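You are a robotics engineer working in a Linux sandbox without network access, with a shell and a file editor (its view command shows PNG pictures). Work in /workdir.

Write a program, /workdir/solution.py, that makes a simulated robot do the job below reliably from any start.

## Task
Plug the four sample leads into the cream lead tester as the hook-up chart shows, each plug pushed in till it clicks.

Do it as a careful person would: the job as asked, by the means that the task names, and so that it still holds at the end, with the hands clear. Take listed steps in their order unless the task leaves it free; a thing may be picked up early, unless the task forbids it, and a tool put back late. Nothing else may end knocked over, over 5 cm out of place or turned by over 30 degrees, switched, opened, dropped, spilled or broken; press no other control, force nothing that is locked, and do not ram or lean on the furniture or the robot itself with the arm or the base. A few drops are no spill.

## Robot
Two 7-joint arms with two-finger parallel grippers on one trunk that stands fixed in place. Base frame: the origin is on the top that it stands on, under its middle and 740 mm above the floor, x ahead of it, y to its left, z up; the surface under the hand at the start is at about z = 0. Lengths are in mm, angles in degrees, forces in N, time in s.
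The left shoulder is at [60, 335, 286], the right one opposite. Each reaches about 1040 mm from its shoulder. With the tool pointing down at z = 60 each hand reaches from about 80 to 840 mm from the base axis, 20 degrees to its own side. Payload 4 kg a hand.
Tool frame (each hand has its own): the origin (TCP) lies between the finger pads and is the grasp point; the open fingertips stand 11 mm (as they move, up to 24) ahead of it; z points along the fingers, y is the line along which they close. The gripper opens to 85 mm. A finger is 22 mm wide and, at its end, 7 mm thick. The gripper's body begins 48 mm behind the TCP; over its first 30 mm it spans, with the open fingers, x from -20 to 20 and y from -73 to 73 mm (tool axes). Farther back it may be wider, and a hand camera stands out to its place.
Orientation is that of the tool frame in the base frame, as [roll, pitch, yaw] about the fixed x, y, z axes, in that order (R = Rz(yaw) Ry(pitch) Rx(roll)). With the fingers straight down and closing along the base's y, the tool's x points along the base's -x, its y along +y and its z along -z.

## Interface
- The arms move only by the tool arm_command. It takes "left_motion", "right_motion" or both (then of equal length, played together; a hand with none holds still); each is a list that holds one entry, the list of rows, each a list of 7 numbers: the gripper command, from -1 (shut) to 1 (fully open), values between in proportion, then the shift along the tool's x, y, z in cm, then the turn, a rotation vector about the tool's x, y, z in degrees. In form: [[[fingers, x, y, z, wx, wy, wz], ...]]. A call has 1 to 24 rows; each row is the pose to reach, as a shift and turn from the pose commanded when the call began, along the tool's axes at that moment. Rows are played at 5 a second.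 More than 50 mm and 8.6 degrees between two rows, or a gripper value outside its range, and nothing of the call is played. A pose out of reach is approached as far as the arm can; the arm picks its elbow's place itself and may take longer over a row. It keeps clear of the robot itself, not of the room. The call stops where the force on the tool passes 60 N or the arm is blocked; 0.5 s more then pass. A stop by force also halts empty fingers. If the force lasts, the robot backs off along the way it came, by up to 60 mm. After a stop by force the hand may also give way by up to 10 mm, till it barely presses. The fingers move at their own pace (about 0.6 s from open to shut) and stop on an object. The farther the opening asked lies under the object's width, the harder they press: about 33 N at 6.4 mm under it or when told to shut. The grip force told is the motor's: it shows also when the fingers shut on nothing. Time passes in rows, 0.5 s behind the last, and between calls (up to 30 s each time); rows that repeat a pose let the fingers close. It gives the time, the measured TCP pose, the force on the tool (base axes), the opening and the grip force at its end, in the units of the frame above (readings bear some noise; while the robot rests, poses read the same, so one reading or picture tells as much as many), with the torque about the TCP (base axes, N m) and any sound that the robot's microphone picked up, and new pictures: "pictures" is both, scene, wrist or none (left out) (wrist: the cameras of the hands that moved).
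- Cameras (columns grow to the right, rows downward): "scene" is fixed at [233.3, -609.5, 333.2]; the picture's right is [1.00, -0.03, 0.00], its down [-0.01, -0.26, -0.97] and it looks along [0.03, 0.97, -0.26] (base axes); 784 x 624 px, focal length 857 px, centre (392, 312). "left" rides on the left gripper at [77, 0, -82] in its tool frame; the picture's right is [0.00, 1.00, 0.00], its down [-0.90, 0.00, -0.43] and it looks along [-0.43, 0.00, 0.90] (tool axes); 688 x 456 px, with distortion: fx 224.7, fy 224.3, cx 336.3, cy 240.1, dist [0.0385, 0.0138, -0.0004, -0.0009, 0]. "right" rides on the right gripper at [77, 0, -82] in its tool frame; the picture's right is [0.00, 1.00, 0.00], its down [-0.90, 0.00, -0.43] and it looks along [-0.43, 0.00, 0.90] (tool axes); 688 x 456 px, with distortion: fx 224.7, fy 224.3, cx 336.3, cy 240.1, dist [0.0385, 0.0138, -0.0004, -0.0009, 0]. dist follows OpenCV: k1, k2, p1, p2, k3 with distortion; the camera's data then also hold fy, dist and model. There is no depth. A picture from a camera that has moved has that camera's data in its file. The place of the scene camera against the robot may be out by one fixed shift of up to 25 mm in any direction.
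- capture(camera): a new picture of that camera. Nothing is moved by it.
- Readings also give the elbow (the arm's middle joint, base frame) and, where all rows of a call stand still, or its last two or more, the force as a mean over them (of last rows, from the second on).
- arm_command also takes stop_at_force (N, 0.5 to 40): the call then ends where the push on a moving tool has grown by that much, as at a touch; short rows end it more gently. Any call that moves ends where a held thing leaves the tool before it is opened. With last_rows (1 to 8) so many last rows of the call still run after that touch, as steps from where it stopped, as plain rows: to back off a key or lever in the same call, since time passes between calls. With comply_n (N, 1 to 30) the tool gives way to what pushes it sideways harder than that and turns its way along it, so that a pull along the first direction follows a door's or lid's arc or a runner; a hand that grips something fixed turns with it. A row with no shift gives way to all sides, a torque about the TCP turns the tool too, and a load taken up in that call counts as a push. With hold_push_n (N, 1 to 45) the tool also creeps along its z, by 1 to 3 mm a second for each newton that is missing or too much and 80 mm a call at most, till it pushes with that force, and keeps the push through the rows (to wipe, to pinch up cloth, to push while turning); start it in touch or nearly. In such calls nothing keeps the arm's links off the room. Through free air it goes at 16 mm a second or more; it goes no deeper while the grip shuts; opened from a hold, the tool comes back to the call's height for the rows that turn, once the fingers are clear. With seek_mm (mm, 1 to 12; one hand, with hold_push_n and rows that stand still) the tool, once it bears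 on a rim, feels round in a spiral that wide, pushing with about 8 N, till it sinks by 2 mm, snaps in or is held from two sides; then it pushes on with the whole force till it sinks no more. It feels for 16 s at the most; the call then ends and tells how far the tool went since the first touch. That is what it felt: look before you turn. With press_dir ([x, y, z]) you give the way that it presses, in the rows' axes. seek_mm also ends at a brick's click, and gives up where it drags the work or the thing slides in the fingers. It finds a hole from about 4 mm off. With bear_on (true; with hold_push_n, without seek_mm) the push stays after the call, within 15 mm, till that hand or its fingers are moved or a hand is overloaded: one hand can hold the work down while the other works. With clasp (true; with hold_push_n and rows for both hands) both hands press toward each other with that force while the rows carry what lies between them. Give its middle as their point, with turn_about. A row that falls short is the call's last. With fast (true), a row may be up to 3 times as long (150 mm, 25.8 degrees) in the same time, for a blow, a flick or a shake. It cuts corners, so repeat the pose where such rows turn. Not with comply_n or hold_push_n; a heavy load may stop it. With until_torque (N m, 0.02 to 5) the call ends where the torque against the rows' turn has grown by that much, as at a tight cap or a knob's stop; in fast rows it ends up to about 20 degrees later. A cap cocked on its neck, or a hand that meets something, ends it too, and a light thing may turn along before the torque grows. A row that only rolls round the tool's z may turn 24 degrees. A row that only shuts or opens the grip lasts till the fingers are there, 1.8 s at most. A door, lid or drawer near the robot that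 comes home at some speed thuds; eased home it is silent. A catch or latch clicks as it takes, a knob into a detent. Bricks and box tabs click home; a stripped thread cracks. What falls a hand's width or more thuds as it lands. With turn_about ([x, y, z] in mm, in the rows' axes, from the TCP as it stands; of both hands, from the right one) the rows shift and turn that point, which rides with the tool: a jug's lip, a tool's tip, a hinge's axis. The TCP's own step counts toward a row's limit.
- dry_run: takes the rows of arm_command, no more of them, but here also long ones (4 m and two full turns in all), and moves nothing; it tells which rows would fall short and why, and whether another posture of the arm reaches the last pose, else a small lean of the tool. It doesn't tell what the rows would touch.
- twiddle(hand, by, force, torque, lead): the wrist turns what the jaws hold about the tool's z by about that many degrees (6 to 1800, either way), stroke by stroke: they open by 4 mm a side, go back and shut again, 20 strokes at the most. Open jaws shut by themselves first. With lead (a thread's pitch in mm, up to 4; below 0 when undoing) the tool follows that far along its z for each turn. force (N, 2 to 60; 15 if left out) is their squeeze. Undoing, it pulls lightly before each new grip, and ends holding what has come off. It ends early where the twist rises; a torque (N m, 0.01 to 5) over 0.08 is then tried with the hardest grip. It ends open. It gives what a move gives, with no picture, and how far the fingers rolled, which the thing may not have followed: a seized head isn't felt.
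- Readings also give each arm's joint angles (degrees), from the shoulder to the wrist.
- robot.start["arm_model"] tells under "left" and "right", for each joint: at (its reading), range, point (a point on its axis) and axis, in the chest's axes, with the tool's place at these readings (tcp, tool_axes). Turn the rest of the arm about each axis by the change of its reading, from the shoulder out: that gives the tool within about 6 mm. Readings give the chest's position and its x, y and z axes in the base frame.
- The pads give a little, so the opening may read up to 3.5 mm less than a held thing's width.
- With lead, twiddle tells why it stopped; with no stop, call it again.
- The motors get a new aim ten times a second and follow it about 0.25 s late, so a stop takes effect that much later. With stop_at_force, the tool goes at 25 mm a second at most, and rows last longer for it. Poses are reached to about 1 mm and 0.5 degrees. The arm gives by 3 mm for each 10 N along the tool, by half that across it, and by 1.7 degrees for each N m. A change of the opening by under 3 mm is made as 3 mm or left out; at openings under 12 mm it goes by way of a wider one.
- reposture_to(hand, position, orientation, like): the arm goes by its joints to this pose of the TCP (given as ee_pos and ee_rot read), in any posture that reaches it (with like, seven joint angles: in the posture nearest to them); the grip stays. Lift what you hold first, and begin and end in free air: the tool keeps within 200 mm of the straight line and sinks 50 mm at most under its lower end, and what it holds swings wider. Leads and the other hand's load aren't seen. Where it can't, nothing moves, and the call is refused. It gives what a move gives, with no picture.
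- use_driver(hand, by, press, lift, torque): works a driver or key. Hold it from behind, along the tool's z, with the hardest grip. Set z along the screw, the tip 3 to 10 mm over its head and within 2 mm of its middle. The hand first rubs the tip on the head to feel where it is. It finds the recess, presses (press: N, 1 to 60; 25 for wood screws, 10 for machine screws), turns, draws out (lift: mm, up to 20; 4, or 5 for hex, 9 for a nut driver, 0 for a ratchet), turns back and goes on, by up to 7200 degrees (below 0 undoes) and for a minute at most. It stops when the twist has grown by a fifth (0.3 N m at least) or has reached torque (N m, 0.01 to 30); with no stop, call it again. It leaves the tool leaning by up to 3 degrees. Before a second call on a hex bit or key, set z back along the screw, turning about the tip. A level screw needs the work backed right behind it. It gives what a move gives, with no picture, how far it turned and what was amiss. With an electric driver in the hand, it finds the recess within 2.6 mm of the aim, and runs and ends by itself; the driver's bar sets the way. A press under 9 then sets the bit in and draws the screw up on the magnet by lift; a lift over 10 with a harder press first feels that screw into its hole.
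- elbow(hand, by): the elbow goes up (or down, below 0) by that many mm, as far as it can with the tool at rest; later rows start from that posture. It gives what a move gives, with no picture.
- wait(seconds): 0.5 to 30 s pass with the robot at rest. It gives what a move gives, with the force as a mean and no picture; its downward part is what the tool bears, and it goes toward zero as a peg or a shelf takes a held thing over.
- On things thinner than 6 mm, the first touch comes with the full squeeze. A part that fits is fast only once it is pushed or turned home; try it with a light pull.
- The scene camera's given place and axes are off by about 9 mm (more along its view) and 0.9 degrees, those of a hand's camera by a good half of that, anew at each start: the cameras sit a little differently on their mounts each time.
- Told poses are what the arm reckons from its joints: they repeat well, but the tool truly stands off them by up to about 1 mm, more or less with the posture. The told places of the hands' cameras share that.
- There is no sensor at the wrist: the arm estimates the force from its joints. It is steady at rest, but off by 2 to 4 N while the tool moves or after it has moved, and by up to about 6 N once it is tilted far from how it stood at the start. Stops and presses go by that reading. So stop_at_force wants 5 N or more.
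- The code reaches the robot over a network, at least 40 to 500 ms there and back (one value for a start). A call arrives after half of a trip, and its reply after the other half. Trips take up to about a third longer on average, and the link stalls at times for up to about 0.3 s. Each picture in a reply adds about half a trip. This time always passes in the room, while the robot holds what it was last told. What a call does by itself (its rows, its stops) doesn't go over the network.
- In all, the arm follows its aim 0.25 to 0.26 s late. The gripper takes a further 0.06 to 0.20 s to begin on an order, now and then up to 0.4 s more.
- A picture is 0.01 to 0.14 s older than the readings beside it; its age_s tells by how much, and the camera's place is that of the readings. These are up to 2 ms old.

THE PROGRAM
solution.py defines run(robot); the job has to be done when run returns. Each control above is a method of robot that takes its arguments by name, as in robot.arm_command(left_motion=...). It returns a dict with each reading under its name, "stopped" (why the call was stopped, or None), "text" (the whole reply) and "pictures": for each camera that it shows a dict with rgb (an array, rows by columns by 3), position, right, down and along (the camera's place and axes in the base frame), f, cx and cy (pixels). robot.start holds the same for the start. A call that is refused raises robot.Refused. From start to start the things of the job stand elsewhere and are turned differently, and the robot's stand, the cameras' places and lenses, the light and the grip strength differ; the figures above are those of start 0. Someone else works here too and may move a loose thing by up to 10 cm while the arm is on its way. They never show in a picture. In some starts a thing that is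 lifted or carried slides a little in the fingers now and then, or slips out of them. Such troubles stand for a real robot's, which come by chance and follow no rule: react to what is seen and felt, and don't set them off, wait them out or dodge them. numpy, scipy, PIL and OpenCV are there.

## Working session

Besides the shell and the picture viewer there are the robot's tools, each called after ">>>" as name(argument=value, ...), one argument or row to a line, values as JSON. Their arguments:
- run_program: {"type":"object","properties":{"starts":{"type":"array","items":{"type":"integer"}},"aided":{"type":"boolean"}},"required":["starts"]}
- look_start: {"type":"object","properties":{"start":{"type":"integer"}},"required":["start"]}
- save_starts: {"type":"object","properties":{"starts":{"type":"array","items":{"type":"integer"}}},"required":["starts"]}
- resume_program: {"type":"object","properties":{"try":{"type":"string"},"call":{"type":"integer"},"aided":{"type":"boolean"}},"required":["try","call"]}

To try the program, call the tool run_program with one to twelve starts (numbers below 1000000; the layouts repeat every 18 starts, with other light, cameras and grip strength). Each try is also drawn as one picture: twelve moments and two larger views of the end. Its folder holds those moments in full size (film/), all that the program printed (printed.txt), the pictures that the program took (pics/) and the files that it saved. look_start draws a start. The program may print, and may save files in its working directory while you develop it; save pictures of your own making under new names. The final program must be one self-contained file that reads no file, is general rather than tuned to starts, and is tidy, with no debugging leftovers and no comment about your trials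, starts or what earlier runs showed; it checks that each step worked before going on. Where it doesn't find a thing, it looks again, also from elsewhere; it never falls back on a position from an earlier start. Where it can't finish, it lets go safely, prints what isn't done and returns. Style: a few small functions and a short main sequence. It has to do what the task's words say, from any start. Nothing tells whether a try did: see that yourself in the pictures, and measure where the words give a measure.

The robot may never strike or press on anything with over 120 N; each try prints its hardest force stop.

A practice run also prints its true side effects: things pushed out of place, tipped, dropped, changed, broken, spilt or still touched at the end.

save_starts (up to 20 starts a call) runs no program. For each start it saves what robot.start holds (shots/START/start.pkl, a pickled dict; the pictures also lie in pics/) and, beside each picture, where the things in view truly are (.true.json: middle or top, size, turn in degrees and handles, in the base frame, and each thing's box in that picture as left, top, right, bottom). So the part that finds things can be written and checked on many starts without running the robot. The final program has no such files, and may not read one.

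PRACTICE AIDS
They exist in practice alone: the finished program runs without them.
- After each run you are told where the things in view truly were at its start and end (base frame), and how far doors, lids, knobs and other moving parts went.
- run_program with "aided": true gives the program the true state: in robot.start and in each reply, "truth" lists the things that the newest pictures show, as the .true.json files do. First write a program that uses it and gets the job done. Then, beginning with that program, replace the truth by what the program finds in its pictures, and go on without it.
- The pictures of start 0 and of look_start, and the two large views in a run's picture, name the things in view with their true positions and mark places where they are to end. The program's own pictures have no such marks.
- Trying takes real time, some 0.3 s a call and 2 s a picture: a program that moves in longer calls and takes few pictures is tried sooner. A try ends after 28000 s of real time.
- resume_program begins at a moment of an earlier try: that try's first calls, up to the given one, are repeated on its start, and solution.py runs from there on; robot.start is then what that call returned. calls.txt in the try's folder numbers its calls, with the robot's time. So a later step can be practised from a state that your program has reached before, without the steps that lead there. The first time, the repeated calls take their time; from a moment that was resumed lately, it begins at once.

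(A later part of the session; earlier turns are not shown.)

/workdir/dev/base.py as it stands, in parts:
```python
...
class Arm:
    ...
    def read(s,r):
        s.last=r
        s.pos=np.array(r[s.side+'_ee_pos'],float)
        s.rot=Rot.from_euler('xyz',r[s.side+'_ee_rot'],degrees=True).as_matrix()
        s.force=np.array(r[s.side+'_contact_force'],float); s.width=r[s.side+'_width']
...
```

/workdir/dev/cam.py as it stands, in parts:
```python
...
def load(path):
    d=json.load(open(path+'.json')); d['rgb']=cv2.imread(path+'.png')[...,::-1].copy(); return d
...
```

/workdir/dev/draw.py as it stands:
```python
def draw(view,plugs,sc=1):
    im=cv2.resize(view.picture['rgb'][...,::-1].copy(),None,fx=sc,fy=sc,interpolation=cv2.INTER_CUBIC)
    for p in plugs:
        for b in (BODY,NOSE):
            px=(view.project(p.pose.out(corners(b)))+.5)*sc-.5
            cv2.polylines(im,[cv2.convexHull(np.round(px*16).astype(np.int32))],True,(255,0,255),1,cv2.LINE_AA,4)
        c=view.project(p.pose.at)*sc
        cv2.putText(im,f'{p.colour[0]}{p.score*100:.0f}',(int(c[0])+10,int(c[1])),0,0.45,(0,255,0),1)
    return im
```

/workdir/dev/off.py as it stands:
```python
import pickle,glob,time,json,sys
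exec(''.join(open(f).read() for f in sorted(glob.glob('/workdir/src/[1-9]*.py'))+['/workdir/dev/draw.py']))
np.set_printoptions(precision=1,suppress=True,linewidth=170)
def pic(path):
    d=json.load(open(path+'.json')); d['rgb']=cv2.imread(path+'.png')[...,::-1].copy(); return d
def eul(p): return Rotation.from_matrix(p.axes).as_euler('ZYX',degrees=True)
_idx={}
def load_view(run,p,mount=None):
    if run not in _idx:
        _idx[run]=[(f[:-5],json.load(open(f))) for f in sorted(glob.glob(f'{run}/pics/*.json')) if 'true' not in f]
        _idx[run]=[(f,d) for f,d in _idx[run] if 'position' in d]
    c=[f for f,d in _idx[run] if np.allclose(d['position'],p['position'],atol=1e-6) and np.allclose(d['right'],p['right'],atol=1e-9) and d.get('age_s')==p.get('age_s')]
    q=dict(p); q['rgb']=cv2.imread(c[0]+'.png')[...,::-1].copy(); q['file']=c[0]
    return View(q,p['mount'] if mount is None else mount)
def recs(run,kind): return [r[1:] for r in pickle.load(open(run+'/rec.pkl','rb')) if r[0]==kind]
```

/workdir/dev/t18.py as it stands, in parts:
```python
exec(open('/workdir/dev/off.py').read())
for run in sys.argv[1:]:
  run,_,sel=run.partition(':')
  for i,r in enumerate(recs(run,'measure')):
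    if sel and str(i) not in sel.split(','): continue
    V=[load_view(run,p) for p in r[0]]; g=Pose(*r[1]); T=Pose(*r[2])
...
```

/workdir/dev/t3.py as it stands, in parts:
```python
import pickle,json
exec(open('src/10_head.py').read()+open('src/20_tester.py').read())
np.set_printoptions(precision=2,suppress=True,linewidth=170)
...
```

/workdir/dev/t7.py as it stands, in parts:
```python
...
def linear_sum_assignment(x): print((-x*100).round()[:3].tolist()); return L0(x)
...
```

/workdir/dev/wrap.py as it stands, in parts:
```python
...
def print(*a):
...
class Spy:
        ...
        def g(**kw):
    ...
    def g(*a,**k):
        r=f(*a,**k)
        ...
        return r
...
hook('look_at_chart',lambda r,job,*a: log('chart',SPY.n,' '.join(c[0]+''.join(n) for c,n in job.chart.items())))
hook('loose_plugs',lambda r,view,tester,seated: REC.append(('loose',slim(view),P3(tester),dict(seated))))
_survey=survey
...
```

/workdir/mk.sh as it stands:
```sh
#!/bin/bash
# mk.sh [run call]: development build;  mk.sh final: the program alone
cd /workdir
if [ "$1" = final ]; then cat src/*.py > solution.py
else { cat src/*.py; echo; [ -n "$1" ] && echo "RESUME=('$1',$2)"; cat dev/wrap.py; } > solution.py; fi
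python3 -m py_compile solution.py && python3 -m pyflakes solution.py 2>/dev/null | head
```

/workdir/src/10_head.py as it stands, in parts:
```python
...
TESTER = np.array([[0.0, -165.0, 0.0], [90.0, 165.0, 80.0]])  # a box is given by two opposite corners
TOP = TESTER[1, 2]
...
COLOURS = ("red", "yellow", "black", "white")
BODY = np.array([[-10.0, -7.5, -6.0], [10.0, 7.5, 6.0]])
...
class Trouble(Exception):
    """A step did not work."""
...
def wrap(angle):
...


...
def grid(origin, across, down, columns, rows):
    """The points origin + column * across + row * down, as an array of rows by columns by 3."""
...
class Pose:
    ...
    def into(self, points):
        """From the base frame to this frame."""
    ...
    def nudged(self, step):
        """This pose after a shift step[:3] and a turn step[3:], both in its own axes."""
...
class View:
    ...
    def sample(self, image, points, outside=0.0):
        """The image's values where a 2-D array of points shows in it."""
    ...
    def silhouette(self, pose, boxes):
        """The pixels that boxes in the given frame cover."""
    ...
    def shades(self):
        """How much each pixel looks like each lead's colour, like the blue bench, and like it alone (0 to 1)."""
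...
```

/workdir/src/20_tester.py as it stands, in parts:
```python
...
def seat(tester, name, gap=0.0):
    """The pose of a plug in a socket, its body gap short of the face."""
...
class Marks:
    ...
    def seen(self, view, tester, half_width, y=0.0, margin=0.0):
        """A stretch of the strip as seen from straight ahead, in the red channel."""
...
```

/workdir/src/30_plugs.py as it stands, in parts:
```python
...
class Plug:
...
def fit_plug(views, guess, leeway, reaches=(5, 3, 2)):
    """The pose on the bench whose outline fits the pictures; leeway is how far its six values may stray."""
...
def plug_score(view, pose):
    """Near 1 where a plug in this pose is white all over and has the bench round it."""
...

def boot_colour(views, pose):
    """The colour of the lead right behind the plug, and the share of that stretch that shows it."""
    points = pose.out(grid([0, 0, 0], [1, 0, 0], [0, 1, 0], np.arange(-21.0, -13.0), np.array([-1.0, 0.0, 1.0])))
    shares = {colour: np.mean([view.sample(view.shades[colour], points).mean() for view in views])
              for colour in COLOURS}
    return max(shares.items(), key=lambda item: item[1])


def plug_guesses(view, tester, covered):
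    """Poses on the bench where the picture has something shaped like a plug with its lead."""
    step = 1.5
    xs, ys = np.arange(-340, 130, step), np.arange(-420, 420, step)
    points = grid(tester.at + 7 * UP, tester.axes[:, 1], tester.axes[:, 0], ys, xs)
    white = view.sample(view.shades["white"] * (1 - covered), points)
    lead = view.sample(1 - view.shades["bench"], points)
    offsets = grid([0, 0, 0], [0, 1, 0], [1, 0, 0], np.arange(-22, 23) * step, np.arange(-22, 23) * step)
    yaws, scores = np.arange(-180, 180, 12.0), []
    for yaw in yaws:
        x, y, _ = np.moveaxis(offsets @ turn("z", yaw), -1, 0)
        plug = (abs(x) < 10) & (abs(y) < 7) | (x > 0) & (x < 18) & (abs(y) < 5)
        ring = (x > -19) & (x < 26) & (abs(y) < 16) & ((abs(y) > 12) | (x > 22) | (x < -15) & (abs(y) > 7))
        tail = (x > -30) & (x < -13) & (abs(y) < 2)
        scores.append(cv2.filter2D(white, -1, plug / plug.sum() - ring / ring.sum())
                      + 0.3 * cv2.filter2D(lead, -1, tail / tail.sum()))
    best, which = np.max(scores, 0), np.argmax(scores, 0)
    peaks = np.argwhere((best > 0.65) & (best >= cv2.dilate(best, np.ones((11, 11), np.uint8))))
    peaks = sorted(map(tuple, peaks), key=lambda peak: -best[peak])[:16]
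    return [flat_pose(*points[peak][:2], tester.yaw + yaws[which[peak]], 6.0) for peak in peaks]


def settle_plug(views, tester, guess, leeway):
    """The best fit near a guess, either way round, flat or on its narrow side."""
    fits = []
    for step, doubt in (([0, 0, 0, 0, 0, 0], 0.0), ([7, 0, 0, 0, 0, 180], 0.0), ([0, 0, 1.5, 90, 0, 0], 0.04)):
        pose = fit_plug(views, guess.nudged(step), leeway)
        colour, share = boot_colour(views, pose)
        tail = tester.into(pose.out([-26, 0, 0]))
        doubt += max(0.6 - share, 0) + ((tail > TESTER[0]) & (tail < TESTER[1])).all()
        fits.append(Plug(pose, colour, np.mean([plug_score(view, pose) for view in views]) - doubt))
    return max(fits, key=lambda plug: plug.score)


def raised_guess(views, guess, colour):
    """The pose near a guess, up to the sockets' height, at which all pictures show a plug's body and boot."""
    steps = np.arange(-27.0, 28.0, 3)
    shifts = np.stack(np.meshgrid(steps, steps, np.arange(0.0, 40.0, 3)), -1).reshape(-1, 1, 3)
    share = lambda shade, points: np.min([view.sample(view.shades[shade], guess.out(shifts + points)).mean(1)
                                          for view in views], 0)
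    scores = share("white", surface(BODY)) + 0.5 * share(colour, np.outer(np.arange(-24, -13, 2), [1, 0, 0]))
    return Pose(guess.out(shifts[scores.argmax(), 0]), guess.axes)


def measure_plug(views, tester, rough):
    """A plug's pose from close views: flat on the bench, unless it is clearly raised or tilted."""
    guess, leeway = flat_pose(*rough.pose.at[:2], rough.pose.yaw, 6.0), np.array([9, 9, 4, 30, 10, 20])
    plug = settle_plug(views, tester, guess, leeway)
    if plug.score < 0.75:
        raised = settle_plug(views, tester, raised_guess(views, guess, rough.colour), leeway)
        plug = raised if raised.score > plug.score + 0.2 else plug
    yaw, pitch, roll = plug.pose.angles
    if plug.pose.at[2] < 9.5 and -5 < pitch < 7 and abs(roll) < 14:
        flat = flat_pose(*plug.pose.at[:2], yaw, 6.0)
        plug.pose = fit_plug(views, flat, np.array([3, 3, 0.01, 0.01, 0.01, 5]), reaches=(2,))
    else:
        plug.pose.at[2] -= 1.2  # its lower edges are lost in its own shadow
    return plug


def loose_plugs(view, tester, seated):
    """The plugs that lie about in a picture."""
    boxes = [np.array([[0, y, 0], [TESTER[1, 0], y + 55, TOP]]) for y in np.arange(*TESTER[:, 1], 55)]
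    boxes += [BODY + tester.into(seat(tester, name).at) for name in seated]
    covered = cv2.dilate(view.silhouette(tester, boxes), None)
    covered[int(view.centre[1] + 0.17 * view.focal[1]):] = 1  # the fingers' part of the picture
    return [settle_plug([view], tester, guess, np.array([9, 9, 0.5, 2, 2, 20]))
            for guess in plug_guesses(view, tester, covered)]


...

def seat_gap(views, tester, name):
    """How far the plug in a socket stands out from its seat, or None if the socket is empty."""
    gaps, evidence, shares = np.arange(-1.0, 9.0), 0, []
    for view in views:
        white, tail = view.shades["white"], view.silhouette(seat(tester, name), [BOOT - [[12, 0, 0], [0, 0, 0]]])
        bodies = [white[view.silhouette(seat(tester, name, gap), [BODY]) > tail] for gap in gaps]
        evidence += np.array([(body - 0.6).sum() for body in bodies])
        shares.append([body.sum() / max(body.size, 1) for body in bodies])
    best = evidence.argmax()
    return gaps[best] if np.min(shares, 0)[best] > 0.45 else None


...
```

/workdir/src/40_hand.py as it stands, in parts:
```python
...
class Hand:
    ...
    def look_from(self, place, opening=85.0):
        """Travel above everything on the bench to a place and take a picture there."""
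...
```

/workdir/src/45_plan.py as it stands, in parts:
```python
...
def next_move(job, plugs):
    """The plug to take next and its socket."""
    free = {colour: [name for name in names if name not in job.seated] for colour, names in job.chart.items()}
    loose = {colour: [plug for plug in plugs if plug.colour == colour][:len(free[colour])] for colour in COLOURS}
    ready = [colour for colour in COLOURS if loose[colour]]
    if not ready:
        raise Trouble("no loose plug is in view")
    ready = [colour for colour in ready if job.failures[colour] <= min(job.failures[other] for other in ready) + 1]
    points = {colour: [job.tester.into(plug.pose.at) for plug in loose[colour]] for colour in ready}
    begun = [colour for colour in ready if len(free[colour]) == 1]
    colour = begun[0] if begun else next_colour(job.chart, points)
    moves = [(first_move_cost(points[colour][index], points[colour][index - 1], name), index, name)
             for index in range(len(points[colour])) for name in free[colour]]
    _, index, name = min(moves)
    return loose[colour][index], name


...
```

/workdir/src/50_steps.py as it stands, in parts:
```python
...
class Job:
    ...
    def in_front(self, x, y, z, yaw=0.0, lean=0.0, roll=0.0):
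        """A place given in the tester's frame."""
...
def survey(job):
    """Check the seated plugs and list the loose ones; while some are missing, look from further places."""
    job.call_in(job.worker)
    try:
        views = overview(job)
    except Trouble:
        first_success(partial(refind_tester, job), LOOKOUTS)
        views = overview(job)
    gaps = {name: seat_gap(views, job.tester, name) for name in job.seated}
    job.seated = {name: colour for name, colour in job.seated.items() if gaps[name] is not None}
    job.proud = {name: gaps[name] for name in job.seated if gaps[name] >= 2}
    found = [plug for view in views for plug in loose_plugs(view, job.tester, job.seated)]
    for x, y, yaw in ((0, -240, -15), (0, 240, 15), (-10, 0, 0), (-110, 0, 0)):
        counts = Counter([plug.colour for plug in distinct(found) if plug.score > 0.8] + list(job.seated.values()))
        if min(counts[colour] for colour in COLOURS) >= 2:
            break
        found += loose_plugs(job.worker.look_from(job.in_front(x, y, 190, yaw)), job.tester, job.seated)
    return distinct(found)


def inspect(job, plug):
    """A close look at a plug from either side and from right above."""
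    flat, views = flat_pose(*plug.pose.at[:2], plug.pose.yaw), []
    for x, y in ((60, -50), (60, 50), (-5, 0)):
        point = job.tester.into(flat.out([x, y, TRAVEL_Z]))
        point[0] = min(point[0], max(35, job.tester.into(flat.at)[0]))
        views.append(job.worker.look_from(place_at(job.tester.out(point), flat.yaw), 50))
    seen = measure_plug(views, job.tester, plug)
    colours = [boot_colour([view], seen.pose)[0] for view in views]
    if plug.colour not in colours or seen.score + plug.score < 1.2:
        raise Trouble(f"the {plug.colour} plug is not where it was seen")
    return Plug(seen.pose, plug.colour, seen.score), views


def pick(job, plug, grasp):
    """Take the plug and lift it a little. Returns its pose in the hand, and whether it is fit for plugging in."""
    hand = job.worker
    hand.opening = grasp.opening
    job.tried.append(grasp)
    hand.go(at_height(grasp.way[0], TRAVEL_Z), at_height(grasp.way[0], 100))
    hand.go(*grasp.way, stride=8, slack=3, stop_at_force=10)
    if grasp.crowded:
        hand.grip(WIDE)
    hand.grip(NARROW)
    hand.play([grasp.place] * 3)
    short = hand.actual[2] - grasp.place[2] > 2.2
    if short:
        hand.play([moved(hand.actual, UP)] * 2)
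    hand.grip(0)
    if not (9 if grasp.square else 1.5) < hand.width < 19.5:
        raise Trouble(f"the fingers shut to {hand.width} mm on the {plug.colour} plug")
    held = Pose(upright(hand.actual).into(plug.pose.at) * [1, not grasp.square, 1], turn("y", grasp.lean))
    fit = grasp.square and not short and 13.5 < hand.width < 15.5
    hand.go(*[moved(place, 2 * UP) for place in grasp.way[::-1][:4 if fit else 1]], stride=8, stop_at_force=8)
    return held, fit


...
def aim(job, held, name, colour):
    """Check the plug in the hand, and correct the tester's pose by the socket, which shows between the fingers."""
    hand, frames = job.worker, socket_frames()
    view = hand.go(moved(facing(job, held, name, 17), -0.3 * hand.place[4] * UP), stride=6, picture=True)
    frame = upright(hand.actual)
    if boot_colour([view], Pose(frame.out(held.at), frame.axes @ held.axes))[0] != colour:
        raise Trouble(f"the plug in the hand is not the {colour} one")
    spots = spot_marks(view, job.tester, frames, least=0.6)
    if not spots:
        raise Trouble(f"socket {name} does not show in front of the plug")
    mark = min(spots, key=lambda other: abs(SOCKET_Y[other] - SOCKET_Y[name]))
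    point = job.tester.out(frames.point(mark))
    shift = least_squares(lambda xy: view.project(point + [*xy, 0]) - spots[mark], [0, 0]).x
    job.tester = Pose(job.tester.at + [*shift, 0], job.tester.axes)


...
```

View /workdir/v/a.png

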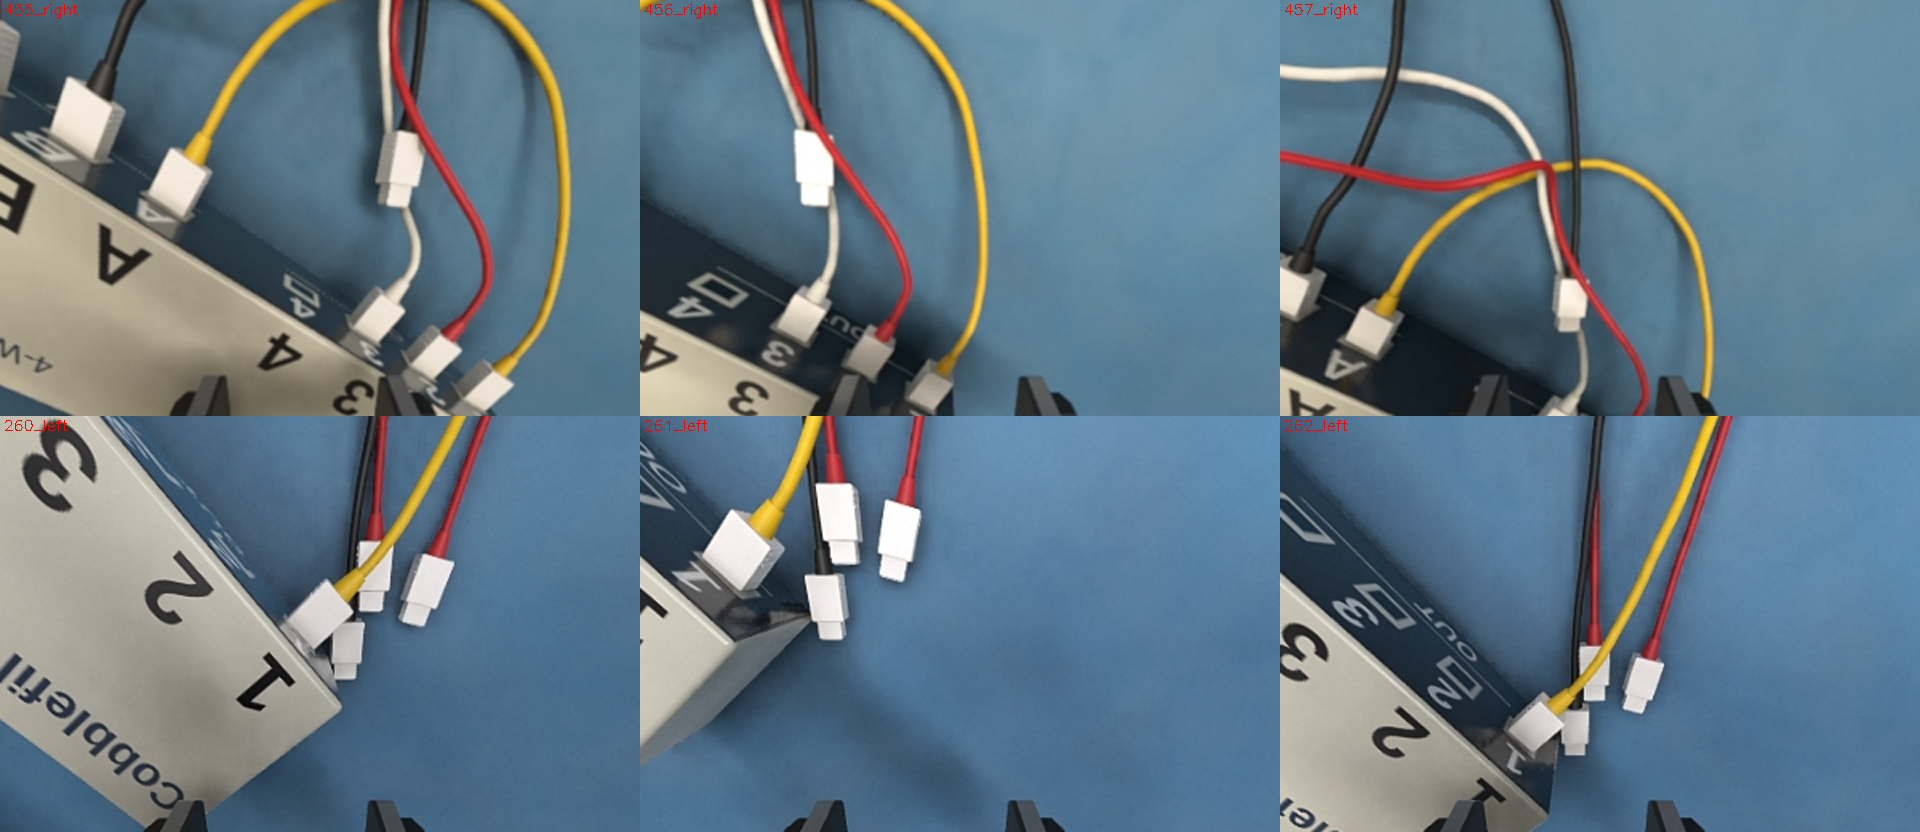

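```bash
cd /workdir && cat > dev/ed.py <<'E'
def sub(f,a,b):
    s=open(f).read(); assert s.count(a)==1,(f,a,s.count(a)); open(f,'w').write(s.replace(a,b))
def cut(f,a,b,new):
    s=open(f).read(); i=s.index(a); j=s.index(b,i) if b else len(s); open(f,'w').write(s[:i]+new+s[j:])
D,T,P,H,L,S=['/workdir/src/'+n+'.py' for n in ('10_head','20_tester','30_plugs','40_hand','45_plan','50_steps')]; W='/workdir/dev/wrap.py'
E
python3 - <<'E'
exec(open('/workdir/dev/ed.py').read())
cut(P,"def boot_colour","def plug_guesses",'''def boot_shares(views, pose):
    """For each lead's colour, how much of the stretch right behind a plug shows it."""
    points = pose.out(grid([0, 0, 0], [1, 0, 0], [0, 1, 0], np.arange(-23.0, -13.0), np.array([-1.0, 0.0, 1.0])))
    return {colour: np.mean([view.sample(view.shades[colour], points).mean() for view in views]) for colour in COLOURS}


''')
cut(P,"def settle_plug","def raised_guess",'''def settle_plug(views, tester, guess, leeway, colours):
    """The best fit near a guess, either way round, flat or on its narrow side, for a lead of the given colours."""
    fits = []
    for step, doubt in (([0, 0, 0, 0, 0, 0], 0.0), ([7, 0, 0, 0, 0, 180], 0.02), ([0, 0, 1.5, 90, 0, 0], 0.04)):
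        pose = fit_plug(views, guess.nudged(step), leeway)
        shares, tail = boot_shares(views, pose), tester.into(pose.out([-26, 0, 0]))
        colour = max(colours, key=shares.get)
        doubt += (0.7 * max(0.6 - sum(shares.values()), 0) + 0.3 * max(0.6 - shares[colour], 0)
                  + ((tail > TESTER[0]) & (tail < TESTER[1])).all())
        fits.append(Plug(pose, colour, np.mean([plug_score(view, pose) for view in views]) - doubt))
    return max(fits, key=lambda plug: plug.score)


''')
sub(P,"settle_plug(views, tester, guess, leeway)\n    if","settle_plug(views, tester, guess, leeway, [rough.colour])\n    if")
sub(P,"rough.colour), leeway)","rough.colour), leeway, [rough.colour])")
cut(P,"def loose_plugs","def seat_gap",'''def loose_plugs(view, tester, seated, colours):
    """What looks like a plug lying about in a picture."""
    boxes = [np.array([[0, y, 0], [TESTER[1, 0], y + 55, TOP]]) for y in np.arange(*TESTER[:, 1], 55)]
    boxes += [BODY + tester.into(seat(tester, name).at) for name in seated]
    covered = cv2.dilate(view.silhouette(tester, boxes), None)
    covered[int(view.centre[1] + 0.17 * view.focal[1]):] = 1  # the fingers' part of the picture
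    return [settle_plug([view], tester, guess, np.array([9, 9, 0.5, 2, 2, 20]), colours)
            for guess in plug_guesses(view, tester, covered)]


def sort_out(views, found, wanted):
    """Among plugs found in several pictures, the likeliest one for each wanted colour, surest first."""
    plugs, fits = [], []
    for plug in sorted(found, key=lambda plug: -plug.score):
        if plug.score > 0.5 and all(np.linalg.norm(plug.pose.at - other.pose.at) > 13 for other in plugs):
            showing = [view for view in views if plug_score(view, plug.pose) > 0.45]
            shares = boot_shares(showing or views, plug.pose)
            plugs.append(plug)
            fits.append([plug.score + 0.5 * shares[colour] for colour in wanted])
    pairs = zip(*linear_sum_assignment(np.reshape(fits, (len(plugs), len(wanted))), maximize=True))
    return [Plug(plugs[row].pose, wanted[column], plugs[row].score) for row, column in pairs]


''')
cut(S,"    found = [plug for view in views for","def inspect",'''    wanted = [colour for colour, names in job.chart.items() for name in names if name not in job.seated]
    if not wanted:
        return []
    found = [plug for view in views for plug in loose_plugs(view, job.tester, job.seated, wanted)]
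    for x, y, yaw in ((0, -240, -15), (0, 240, 15), (-10, 0, 0), (-110, 0, 0)):
        if sum(plug.score > 0.8 for plug in sort_out(views, found, wanted)) == len(wanted):
            break
        views.append(job.worker.look_from(job.in_front(x, y, 190, yaw)))
        found += loose_plugs(views[-1], job.tester, job.seated, wanted)
    return sort_out(views, found, wanted)


''')
cut(S,"    colours = [boot_colour(","def pick",'''    if seen.score + plug.score < 1.15:
        raise Trouble(f"the {plug.colour} plug is not where it was seen")
    return seen, views


''')
sub(S,'''    if boot_colour([view], Pose(frame.out(held.at), frame.axes @ held.axes))[0] != colour:''','''    shares = boot_shares([view], Pose(frame.out(held.at), frame.axes @ held.axes))
    if max(shares, key=shares.get) != colour:''')
sub(L,'''    loose = {colour: [plug for plug in plugs if plug.colour == colour][:len(free[colour])] for colour in COLOURS}
''','''    loose = {colour: [plug for plug in plugs if plug.colour == colour] for colour in COLOURS}
''')
sub(W,"lambda r,view,tester,seated: REC","lambda r,view,tester,seated,c: REC")
E
./mk.sh; cat > dev/t19.py <<'E'
exec(open('/workdir/dev/off.py').read())
CH={'yellow':'1A','red':'2C','white':'3D','black':'4B'}
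for run in sys.argv[1:]:
  R=pickle.load(open(run+'/rec.pkl','rb')); groups=[]; last=None
  for r in R:
    if r[0]=='loose':
        if last is None or not np.allclose(last,r[2][0]): groups.append([])
        groups[-1].append(r[1:]); last=r[2][0]
  bad=0
  for gi,G in enumerate(groups[:22]):
    V=[load_view(run,g[0]) for g in G]; T=Pose(*G[0][1]); seated=G[0][2]
    wanted=[c for c,n in CH.items() for k in n if k not in seated]
    if not wanted: continue
    out=sort_out(V,[p for v in V for p in loose_plugs(v,T,seated,wanted)],wanted)
    tr=[x for g in G for x in g[0]['truth'] if 'plug' in x['name']]
    msg=[]
    for p in out:
        t=min(tr,key=lambda x:np.linalg.norm((np.array(x['centre'])-p.pose.at)[:2])); d=np.linalg.norm((np.array(t['centre'])-p.pose.at)[:2]); dy=abs(wrap(t['yaw']+90-p.pose.yaw))
        if d>6 or p.colour not in t['name'] or 25<dy and t['foot_top_z'][1]<17 or p.score<.7: msg.append(f"{p.colour} {p.score:.2f} {T.into(p.pose.at)[:2]} true {t['name'][:5]} d{d:.0f} yaw{dy:.0f}")
    if msg or len(out)<len(wanted): print(run[-7:],gi,len(V),f'{len(out)}/{len(wanted)}',msg)
  print(run,len(groups),'done')
E
python3 dev/t18.py runs/015_start25:7,10,11 runs/015_start37 runs/015_start24; nproc; for s in 23 24 25 26 27 37; do python3 dev/t19.py runs/015_start$s > /tmp/o$s 2>&1 & done; wait; cat /tmp/o2? /tmp/o37 | cut -c1-200
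```

```text
start25 7 black black 0.87 [ 30.5  -6.8 -12.8] z 23.1 err [-0.6  1.   1. ] 28 97 [14.0, 35.0] 0.4
start25 10 black black 0.68 [ 31.5  -9.2 -12.6] z 21.2 err [4.6 4.4 2.9] 28 98 [13.0, 34.0] 0.4
start25 11 black black 0.68 [ 32.1 -10.6 -11.7] z 21.5 err [5.  4.7 2.7] 28 98 [13.0, 34.0] 0.4
start37 8 black black 0.68 [53.2  0.  -0. ] z 6.0 err [ 0.2 -0.   1. ] 53 87 [0.0, 14.0] 0.4
start37 9 black black 0.69 [53.  0. -0.] z 6.0 err [-0.1 -0.2  1. ] 53 87 [0.0, 14.0] 0.4
start37 10 red red 0.79 [55.3 -0.  -0. ] z 6.0 err [-0.8  1.4 -0. ] 53 90 [0.0, 12.0] 0.2
start37 11 red red 0.63 [55.  0. -0.] z 6.0 err [ 0.1  0.5 -0. ] 54 90 [0.0, 12.0] 0.4
start37 12 red red 0.69 [55.8  0.   0. ] z 6.0 err [ 0.1  0.1 -0. ] 55 90 [0.0, 12.0] 0.4
start37 13 red red 0.74 [56.9  0.   0. ] z 6.0 err [-0.3  0.1 -0. ] 57 90 [0.0, 12.0] 0.4
start24 6 black black 0.49 [53. -0. -0.] z 6.0 err [-0.4 -0.6 -0. ] 53 90 [0.0, 12.0] 0.4
start24 7 black black 0.51 [53.  0. -0.] z 6.0 err [-0.4 -0.7 -0. ] 53 90 [0.0, 12.0] 0.4
2
runs/015_start23 6 done
runs/015_start24 12 done
start25 7 2 3/3 ['black 0.80 [-63.   35.8] true black d8 yaw0']
start25 8 2 3/3 ['black 0.80 [-66.3  34.1] true black d8 yaw2']
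start25 9 2 2/2 ['black 0.78 [-66.7  33.7] true black d8 yaw1']
start25 10 2 1/1 ['black 0.79 [-61.9  50.7] true black d13 yaw9']
start25 11 2 1/1 ['black 0.81 [-61.8  50.8] true black d13 yaw9']
start25 12 2 1/1 ['black 0.83 [-61.6  51. ] true black d13 yaw10']
start25 13 2 1/1 ['black 0.83 [-61.5  51.2] true black d13 yaw10']
start25 14 2 1/1 ['black 0.81 [-62.   50.9] true black d13 yaw9']
start25 15 2 1/1 ['black 0.80 [-61.9  51. ] true black d13 yaw10']
start25 16 6 1/1 ['black 0.79 [-61.8  50.9] true black d13 yaw8']
start25 17 2 1/1 ['black 0.80 [-61.8  51. ] true black d13 yaw9']
start25 18 2 1/1 ['black 0.82 [-61.6  51.1] true black d13 yaw10']
start25 19 2 1/1 ['black 0.81 [-61.8  51.2] true black d13 yaw9']
start25 20 2 1/1 ['black 0.83 [-61.6  51.2] true black d13 yaw10']
start25 21 2 1/1 ['black 0.82 [-61.6  51.5] true black d14 yaw10']
runs/015_start25 23 done
start26 2 2 6/6 ['yellow 0.95 [-79.4 -88. ] true yello d1 yaw91']
runs/015_start26 10 done
runs/015_start27 10 done
start37 10 2 5/5 ['black 0.98 [ -30.6 -198.6] true white d0 yaw2', 'white 0.82 [ -9.1 167.6] true black d5 yaw9']
start37 11 6 5/5 ['red 0.70 [-61.7 146.3] true red l d1 yaw0']
runs/015_start37 21 done
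```

```bash
cd /workdir && cat > dev/t20.py <<'E'
exec(open('/workdir/dev/off.py').read())
CH={'yellow':'1A','red':'2C','white':'3D','black':'4B'}
run=sys.argv[1]
R=pickle.load(open(run+'/rec.pkl','rb')); groups=[]; last=None
for r in R:
    if r[0]=='loose':
        if last is None or not np.allclose(last,r[2][0]): groups.append([])
        groups[-1].append(r[1:]); last=r[2][0]
G=groups[int(sys.argv[2])]
V=[load_view(run,g[0]) for g in G]; T=Pose(*G[0][1]); seated=G[0][2]
wanted=[c for c,n in CH.items() for k in n if k not in seated]
out=sort_out(V,[p for v in V for p in loose_plugs(v,T,seated,wanted)],wanted)
for p in out:
    print(p.colour,round(float(p.score),2),T.into(p.pose.at)[:2],[(round(float(plug_score(v,p.pose)),2),np.array(list(boot_shares([v],p.pose).values()))*100) for v in V])
print(' '.join(v.picture['file']+'.png' for v in V))
E
python3 dev/t20.py runs/015_start37 10
```

```text
red 1.0 [-55.4 166.5] [(1.0, array([99.5,  0.1,  0.4,  0. ], dtype=float32)), (0.77, array([100.,   0.,   0.,   0.], dtype=float32))]
white 0.99 [ -34.6 -154.9] [(0.95, array([  0.,   0.,   0., 100.], dtype=float32)), (0.99, array([ 0. ,  0. ,  0. , 99.2], dtype=float32))]
black 0.98 [ -30.6 -198.6] [(0.97, array([ 0. ,  0. ,  0. , 99.9], dtype=float32)), (0.98, array([ 0. ,  0. ,  0.1, 98.4], dtype=float32))]
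red 0.89 [-40.5 144.5] [(0.9, array([78.9, 18.9,  2.2,  0. ], dtype=float32)), (0.89, array([100.,   0.,   0.,   0.], dtype=float32))]
white 0.82 [ -9.1 167.6] [(0.86, array([  0.,   0.,   0., 100.], dtype=float32)), (0.27, array([ 0. ,  2.2,  1.2, 62.3], dtype=float32))]
runs/015_start37/pics/273_left.png runs/015_start37/pics/274_left.png
```

```bash
cd /workdir && python3 - <<'E'
exec(open('/workdir/dev/ed.py').read())
sub(P,'''            fits.append([plug.score + 0.5 * shares[colour] for colour in wanted])
''','''            fits.append([plug.score - 0.25 * (1 - shares[colour]) for colour in wanted])
''')
sub(P,"wanted[column], plugs[row].score) for","wanted[column], fits[row][column]) for")
sub(P,"for each wanted colour, surest first.","for each wanted colour.")
sub(S,"plug.score > 0.8 for plug in sort_out","plug.score > 0.78 for plug in sort_out")
sub(S,'''    if seen.score + plug.score < 1.15:
''','''    shares = boot_shares(views, seen.pose)
    if seen.score + plug.score < 1.05 or max(shares.values()) > shares[plug.colour] + 0.75:
''')
E
./mk.sh; for s in 24 37; do python3 dev/t19.py runs/015_start$s > /tmp/o$s 2>&1 & done; wait; cat /tmp/o24 /tmp/o37 | cut -c1-200; grep -n "^SURVEY" runs/015_start37/log.txt | cut -c1-30 | head -5; grep -n "^SURVEY" runs/015_start23/log.txt | cut -c1-30; head -c 600 runs/015_start37/calls.txt; grep -c . runs/015_start37/calls.txt;  grep -n "^ *13[0-4]\b" runs/015_start37/calls.txt | cut -c1-150
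```

```text
runs/015_start24 12 done
start37 10 2 5/5 ['black 0.73 [ -30.6 -198.6] true white d0 yaw2', 'white 0.82 [ -9.1 167.6] true black d5 yaw9']
start37 11 6 5/5 ['red 0.68 [-61.7 146.3] true red l d1 yaw0']
runs/015_start37 21 done
4:SURVEY 23 p17 76s [398.3 -23
10:SURVEY 60 p23 167s [397.5 -
16:SURVEY 97 p29 255s [398.3 -
22:SURVEY 132 p35 337s [398.2 
28:SURVEY 147 p40 368s [398.1 
4:SURVEY 23 p17 88s [405.3 121
10:SURVEY 57 p23 169s [405.1 1
16:SURVEY 91 p29 249s [405.1 1
23:SURVEY 124 p35 337s [404.5 
29:SURVEY 161 p41 434s [405.3 
35:SURVEY 196 p47 518s [405.2 
1 2.3 s arm_command
2 7.7 s reposture_to
3 9.9 s arm_command
4 13.6 s reposture_to
5 15.9 s reposture_to
6 18.7 s arm_command
7 21.2 s arm_command
8 23.3 s arm_command
9 26.0 s arm_command
10 29.1 s arm_command
11 31.3 s arm_command
12 32.8 s arm_command
13 40.6 s arm_command
14 43.7 s reposture_to
15 45.8 s reposture_to
16 48.7 s arm_command
17 51.1 s arm_command
18 53.2 s arm_command
19 55.9 s arm_command
20 59.0 s arm_command
21 61.0 s arm_command
22 62.5 s arm_command
23 69.8 s arm_command
24 73.2 s arm_command
25 75.7 s arm_command
26 82.2 s arm_command
27 85.0 s reposture_to
28 87.1 s re557
130:130 330.0 s arm_command
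131:131 331.3 s arm_command
132:132 332.7 s arm_command
133:133 334.4 s arm_command
134:134 336.9 s arm_command
```

```bash
cd /workdir && ./mk.sh 015_start37 132
```

```text
(no output)
```

>>> resume_program(
  try="015_start37",
  call=132,
  aided=true,
)

```text
start 37: the program ran to its end; ended at 761 s after 177 calls; force stops 0; side effects: none; picture: runs/016_start37/film.png
truly, at the start (base frame, mm): red sample lead middle [256.0, 61.0, 4.0]; red lead plug middle [314.0, 138.0, 6.0], turned -52.0 degrees; red lead plug middle [343.0, 104.0, 6.0], turned -49.0 degrees; black sample lead middle [251.0, 30.0, 5.0]; black lead plug middle [345.0, 32.0, 7.0], turned -100.0 degrees; black lead plug middle [341.0, -1.0, 6.0], turned -98.0 degrees; yellow sample lead middle [248.0, -80.0, 3.0]; yellow lead plug middle [340.0, -48.0, 6.0], turned -84.0 degrees; yellow lead plug middle [344.0, -92.0, 6.0], turned -84.0 degrees; white sample lead middle [265.0, -217.0, 3.0]; white lead plug middle [354.0, -181.0, 6.0], turned -81.0 degrees; white lead plug middle [361.0, -224.0, 6.0], turned -81.0 degrees; cream lead tester middle [443.0, -24.0, 40.0], turned -91.0 degrees; green terminal block middle [383.0, -335.0, 20.0], turned -90.0 degrees; hook-up chart middle [618.0, -32.0, 140.0], turned -75.0 degrees; red lamp board middle [383.0, -385.0, 24.0], turned -90.0 degrees
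truly, at the end (base frame, mm): red sample lead middle [313.0, -21.0, 31.0]; red lead plug middle [389.0, 82.0, 45.0], turned -89.0 degrees; red lead plug middle [386.0, -128.0, 45.0], turned -92.0 degrees; black sample lead middle [304.0, -19.0, 25.0]; black lead plug middle [388.0, 10.0, 45.0], turned -92.0 degrees; black lead plug middle [387.0, -92.0, 45.0], turned -92.0 degrees; yellow sample lead middle [306.0, 24.0, 28.0]; yellow lead plug middle [389.0, 118.0, 45.0], turned -89.0 degrees; yellow lead plug middle [387.0, -56.0, 45.0], turned -90.0 degrees; white sample lead middle [312.0, -57.0, 33.0]; white lead plug middle [389.0, 46.0, 45.0], turned -90.0 degrees; white lead plug middle [386.0, -164.0, 45.0], turned -91.0 degrees; blue relay board middle [335.0, -435.0, 22.0], turned -90.0 degrees; blue relay board middle [287.0, -435.0, 22.0], turned -90.0 degrees; orange terminal block middle [383.0, -435.0, 20.0], turned -90.0 degrees; leaflet middle [569.0, -640.0, 133.0], turned -90.0 degrees
All four leads are plugged in.
```

```bash
cd /workdir && grep -v "out of reach" runs/016_start37/log.txt | cut -c1-200
```

```text
SURVEY 132 p2 337s [398.4 -23.8] -0.8 1AB  r(-85,161,41) w(-41,-158,7) w(-34,-202,6) b(-17,49,-28|87) r(-57,126,47|78)
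 move black [-17.4  49.1] -> 4
  inspect p3 black 0.92 z6.0 [-28.3  -0.    0. ] TRUE bla [-0.2  0.9 -0. ] yaw -28 tilt 90 [0.0, 12.0]
  grasp 0 r SQ  cost 36 [-15.7   0.   21.9] [-28.3  30.    0. ] 27 entry [-24.  -0.]
  in hand p6 [  2.6  -0.  -27. ] 14.8 aim [ 0.8 -0.1] ERR [-0.7  0.5  0.3] tilt 90 [30.0, 42.0]
  push True 157 0.6/2 2.6/7 4.3/12 8.3/13 | yz [0.4 0.4] F [-0.4  2.5] helper [-9.4, 12.1, 47.0]
SURVEY 164 p8 415s [398.4 -23.8] -0.8 14AB  r(-85,161,40) w(-41,-158,7) w(-33,-202,6) r(-57,126,46|81)
 move red [-56.8 126.4] -> C
  inspect p9 red 0.9 z6.0 [40.4 -0.   0. ] TRUE red [ 0.3  0.9 -0. ] yaw 41 tilt 90 [0.0, 12.0]
  grasp 1 r SQ  cost 0 [-5.  -0.  19.7] [40.4  0.   0. ] 27 entry [-12. -24.]
  in hand p12 [  5.1   0.  -19.7] 14.8 aim [-0.4 -0.1] ERR [0.6 0.2 0.1] tilt 91 [40.0, 52.0]
  push True 190 0.8/1 2.8/6 4.4/11 8.8/12 | yz [0.6 0.1] F [ 1.6 -0.1] helper [-9.1, 12.7, 44.9]
SURVEY 197 p14 500s [398.2 -24.1] -0.8 14ABC  r(-67,89,43|84) w(-34,-201,6) w(-41,-158,7)
 move red [-67.3  88.6] -> 2
  inspect p15 red 0.98 z6.4 [40.4 10.1  0.5] TRUE red [0.7 0.2 1.4] yaw 40 tilt 78 [-2.0, 18.0]
  grasp 2 l SQ  cost 6 [-5.1 -2.  20.3] [ 40.4 -10.1   0.5] 27 entry [0. 0.]
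  in hand p18 [  5.7   0.  -20. ] 14.8 aim [-0.5  1.1] ERR [-0.4  1.   1.5] tilt 88 [40.0, 53.0]
  push True 226 1.1/1 3.5/5 5.1/11 8.4/12 9.7/17 | yz [-0.4 -0.5] F [-1.7  3.6] helper [-6.1, -10.4, 41.3]
SURVEY 233 p20 586s [397.6 -22.8] -0.9 124ABC  w(-41,-158,8) w(-33,-201,7)
 move white [ -40.8 -158.1] -> 3
  inspect p21 white 0.98 z6.0 [ 9. -0.  0.] TRUE whi [ 1.2 -0.6 -0. ] yaw 9 tilt 90 [0.0, 12.0]
  grasp 3 l SQ  cost 0 [-5.  -0.  19.7] [9. 0. 0.] 27 entry [0. 0.]
  in hand p24 [  6.    0.  -20.2] 14.8 aim [ 0.2 -0.6] ERR [ 0.7  0.2 -0.5] tilt 90 [39.0, 51.0]
  push True 260 0.5/3 2.1/9 2.9/12 4.3/16 8.7/17 | yz [0.  0.3] F [-0.3  2.6] helper [-6.8, -9.0, 43.0]
SURVEY 267 p26 670s [397.6 -22.9] -0.9 1234ABC  w(-87,-86,-58)
 move white [-86.8 -86.2] -> D
  inspect p27 white 0.95 z6.0 [-58.5  -0.    0. ] TRUE whi [-0.   0.2 -0. ] yaw -58 tilt 90 [0.0, 12.0]
  grasp 4 r SQ  cost 0 [-5.   0.  19.7] [-58.5   0.    0. ] 27 entry [  0. -12.]
  in hand p30 [  4.9   0.  -19.5] 14.8 aim [ 0.6 -0.8] ERR [-0.2  0.4 -0.1] tilt 90 [39.0, 51.0]
  push True 296 0.9/1 2.7/5 4.3/10 6.9/13 9.2/16 | yz [0.6 0. ] F [0.7 3.2] helper [-11.4, 13.1, 41.9]
SURVEY 303 p32 752s [398.1 -23.9] -0.8 1234ABCD  
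PRINT 309 All four leads are plugged in.
```

```bash
cd /workdir && ./mk.sh 015_start23 196
```

```text
(no output)
```

>>> resume_program(
  try="015_start23",
  call=196,
  aided=true,
)

```text
start 23: the program ran to its end; ended at 986 s after 162 calls; force stops 0; side effects: none; picture: runs/017_start23/film.png
truly, at the start (base frame, mm): red sample lead middle [194.0, 173.0, 3.0]; red lead plug middle [265.0, 238.0, 6.0], turned -61.0 degrees; red lead plug middle [287.0, 200.0, 6.0], turned -61.0 degrees; black sample lead middle [260.0, 78.0, 4.0]; black lead plug middle [333.0, 142.0, 6.0], turned -61.0 degrees; black lead plug middle [351.0, 103.0, 6.0], turned -61.0 degrees; yellow sample lead middle [257.0, 23.0, 4.0]; yellow lead plug middle [347.0, 51.0, 6.0], turned -87.0 degrees; yellow lead plug middle [354.0, 14.0, 6.0], turned -83.0 degrees; white sample lead middle [277.0, -104.0, 3.0]; white lead plug middle [357.0, -51.0, 6.0], turned -69.0 degrees; white lead plug middle [372.0, -92.0, 6.0], turned -69.0 degrees; brown wire reel middle [620.0, 454.0, 25.0], turned -90.0 degrees; hook-up chart middle [612.0, 147.0, 140.0], turned -94.0 degrees; orange wire reel middle [632.0, 532.0, 25.0], turned -90.0 degrees; cream lead tester middle [450.0, 120.0, 40.0], turned -92.0 degrees
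truly, at the end (base frame, mm): red sample lead middle [320.0, 126.0, 30.0]; red lead plug middle [399.0, 227.0, 44.0], turned -92.0 degrees; red lead plug middle [390.0, 17.0, 45.0], turned -93.0 degrees; black sample lead middle [310.0, 95.0, 21.0]; black lead plug middle [395.0, 155.0, 45.0], turned -91.0 degrees; black lead plug middle [392.0, 53.0, 45.0], turned -94.0 degrees; yellow sample lead middle [219.0, 102.0, 20.0]; yellow lead plug middle [312.0, 142.0, 11.0], turned -160.0 degrees; yellow lead plug middle [294.0, 33.0, 8.0], turned -33.0 degrees; white sample lead middle [277.0, -104.0, 3.0]; white lead plug middle [357.0, -51.0, 6.0], turned -69.0 degrees; white lead plug middle [372.0, -92.0, 6.0], turned -69.0 degrees; leaflet middle [569.0, -540.0, 133.0], turned -90.0 degrees; green controller board middle [310.0, -540.0, 16.0], turned -90.0 degrees; blue relay board middle [335.0, -335.0, 22.0], turned -90.0 degrees; blue relay board middle [287.0, -335.0, 22.0], turned -90.0 degrees
the right hand did not get to its place (out of reach)
the right hand did not get to its place (out of reach)
the right hand did not get to its place (out of reach)
the right hand did not get to its place (out of reach)
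the right hand did not get to its place (out of reach)
the right hand did not get to its place (out of reach)
the right hand did not get to its place (out of reach)
the right hand did not get to its place (out of reach)
the right hand did not get to its place (out of reach)
the right hand did not get to its place (out of reach)
the right hand did not get to its place (out of reach)
the right hand did not get to its place (out of reach)
the right hand did not get to its place (out of reach)
the right hand did not get to its place (out of reach)
the right hand did not get to its place (out of reach)
the right hand did not get to its place (out of reach)
the right hand did not get to its place (out of reach)
the right hand did not get to its place (out of reach)
the right hand did not get to its place (out of reach)
the right hand did not get to its place (out of reach)
the right hand did not get to its place (out of reach)
the right hand did not get to its place (out of reach)
the right hand did not get to its place (out of reach)
the right hand did not get to its place (out of reach)
Not done: no plug is home in socket 1, 3, A, D.
```

```bash
cd /workdir && ./mk.sh 015_start25 317
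```

```text
(no output)
```

>>> resume_program(
  try="015_start25",
  call=317,
  aided=true,
)

```text
start 25: the program ran to its end; ended at 1121 s after 111 calls; force stops 0; side effects: none; picture: runs/018_start25/film.png
truly, at the start (base frame, mm): red sample lead middle [371.0, 184.0, 3.0]; red lead plug middle [449.0, 240.0, 6.0], turned -67.0 degrees; red lead plug middle [466.0, 200.0, 6.0], turned -67.0 degrees; black sample lead middle [252.0, 79.0, 3.0]; black lead plug middle [348.0, 90.0, 6.0], turned -96.0 degrees; black lead plug middle [343.0, 47.0, 6.0], turned -96.0 degrees; yellow sample lead middle [257.0, -33.0, 7.0]; yellow lead plug middle [354.0, -30.0, 6.0], turned -104.0 degrees; yellow lead plug middle [343.0, -72.0, 6.0], turned -104.0 degrees; white sample lead middle [169.0, -79.0, 3.0]; white lead plug middle [264.0, -62.0, 6.0], turned -93.0 degrees; white lead plug middle [262.0, -106.0, 6.0], turned -93.0 degrees; cream lead tester middle [459.0, -49.0, 40.0], turned -87.0 degrees; green terminal block middle [383.0, -335.0, 20.0], turned -90.0 degrees; orange fuse carrier middle [335.0, -335.0, 20.0], turned -90.0 degrees; hook-up chart middle [599.0, 26.0, 140.0], turned -88.0 degrees
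truly, at the end (base frame, mm): red sample lead middle [336.0, -55.0, 36.0]; red lead plug middle [409.0, -156.0, 45.0], turned -88.0 degrees; red lead plug middle [399.0, 53.0, 45.0], turned -86.0 degrees; black sample lead middle [316.0, -79.0, 26.0]; black lead plug middle [403.0, -19.0, 45.0], turned -86.0 degrees; black lead plug middle [407.0, -120.0, 45.0], turned -87.0 degrees; yellow sample lead middle [320.0, -5.0, 25.0]; yellow lead plug middle [398.0, 89.0, 45.0], turned -86.0 degrees; yellow lead plug middle [406.0, -84.0, 45.0], turned -88.0 degrees; white sample lead middle [333.0, -91.0, 28.0]; white lead plug middle [401.0, 17.0, 45.0], turned -87.0 degrees; white lead plug middle [410.0, -192.0, 45.0], turned -89.0 degrees; blue relay board middle [335.0, -435.0, 22.0], turned -90.0 degrees; blue relay board middle [287.0, -435.0, 22.0], turned -90.0 degrees; orange terminal block middle [383.0, -435.0, 20.0], turned -90.0 degrees; leaflet middle [569.0, -640.0, 133.0], turned -90.0 degrees
All four leads are plugged in.
```

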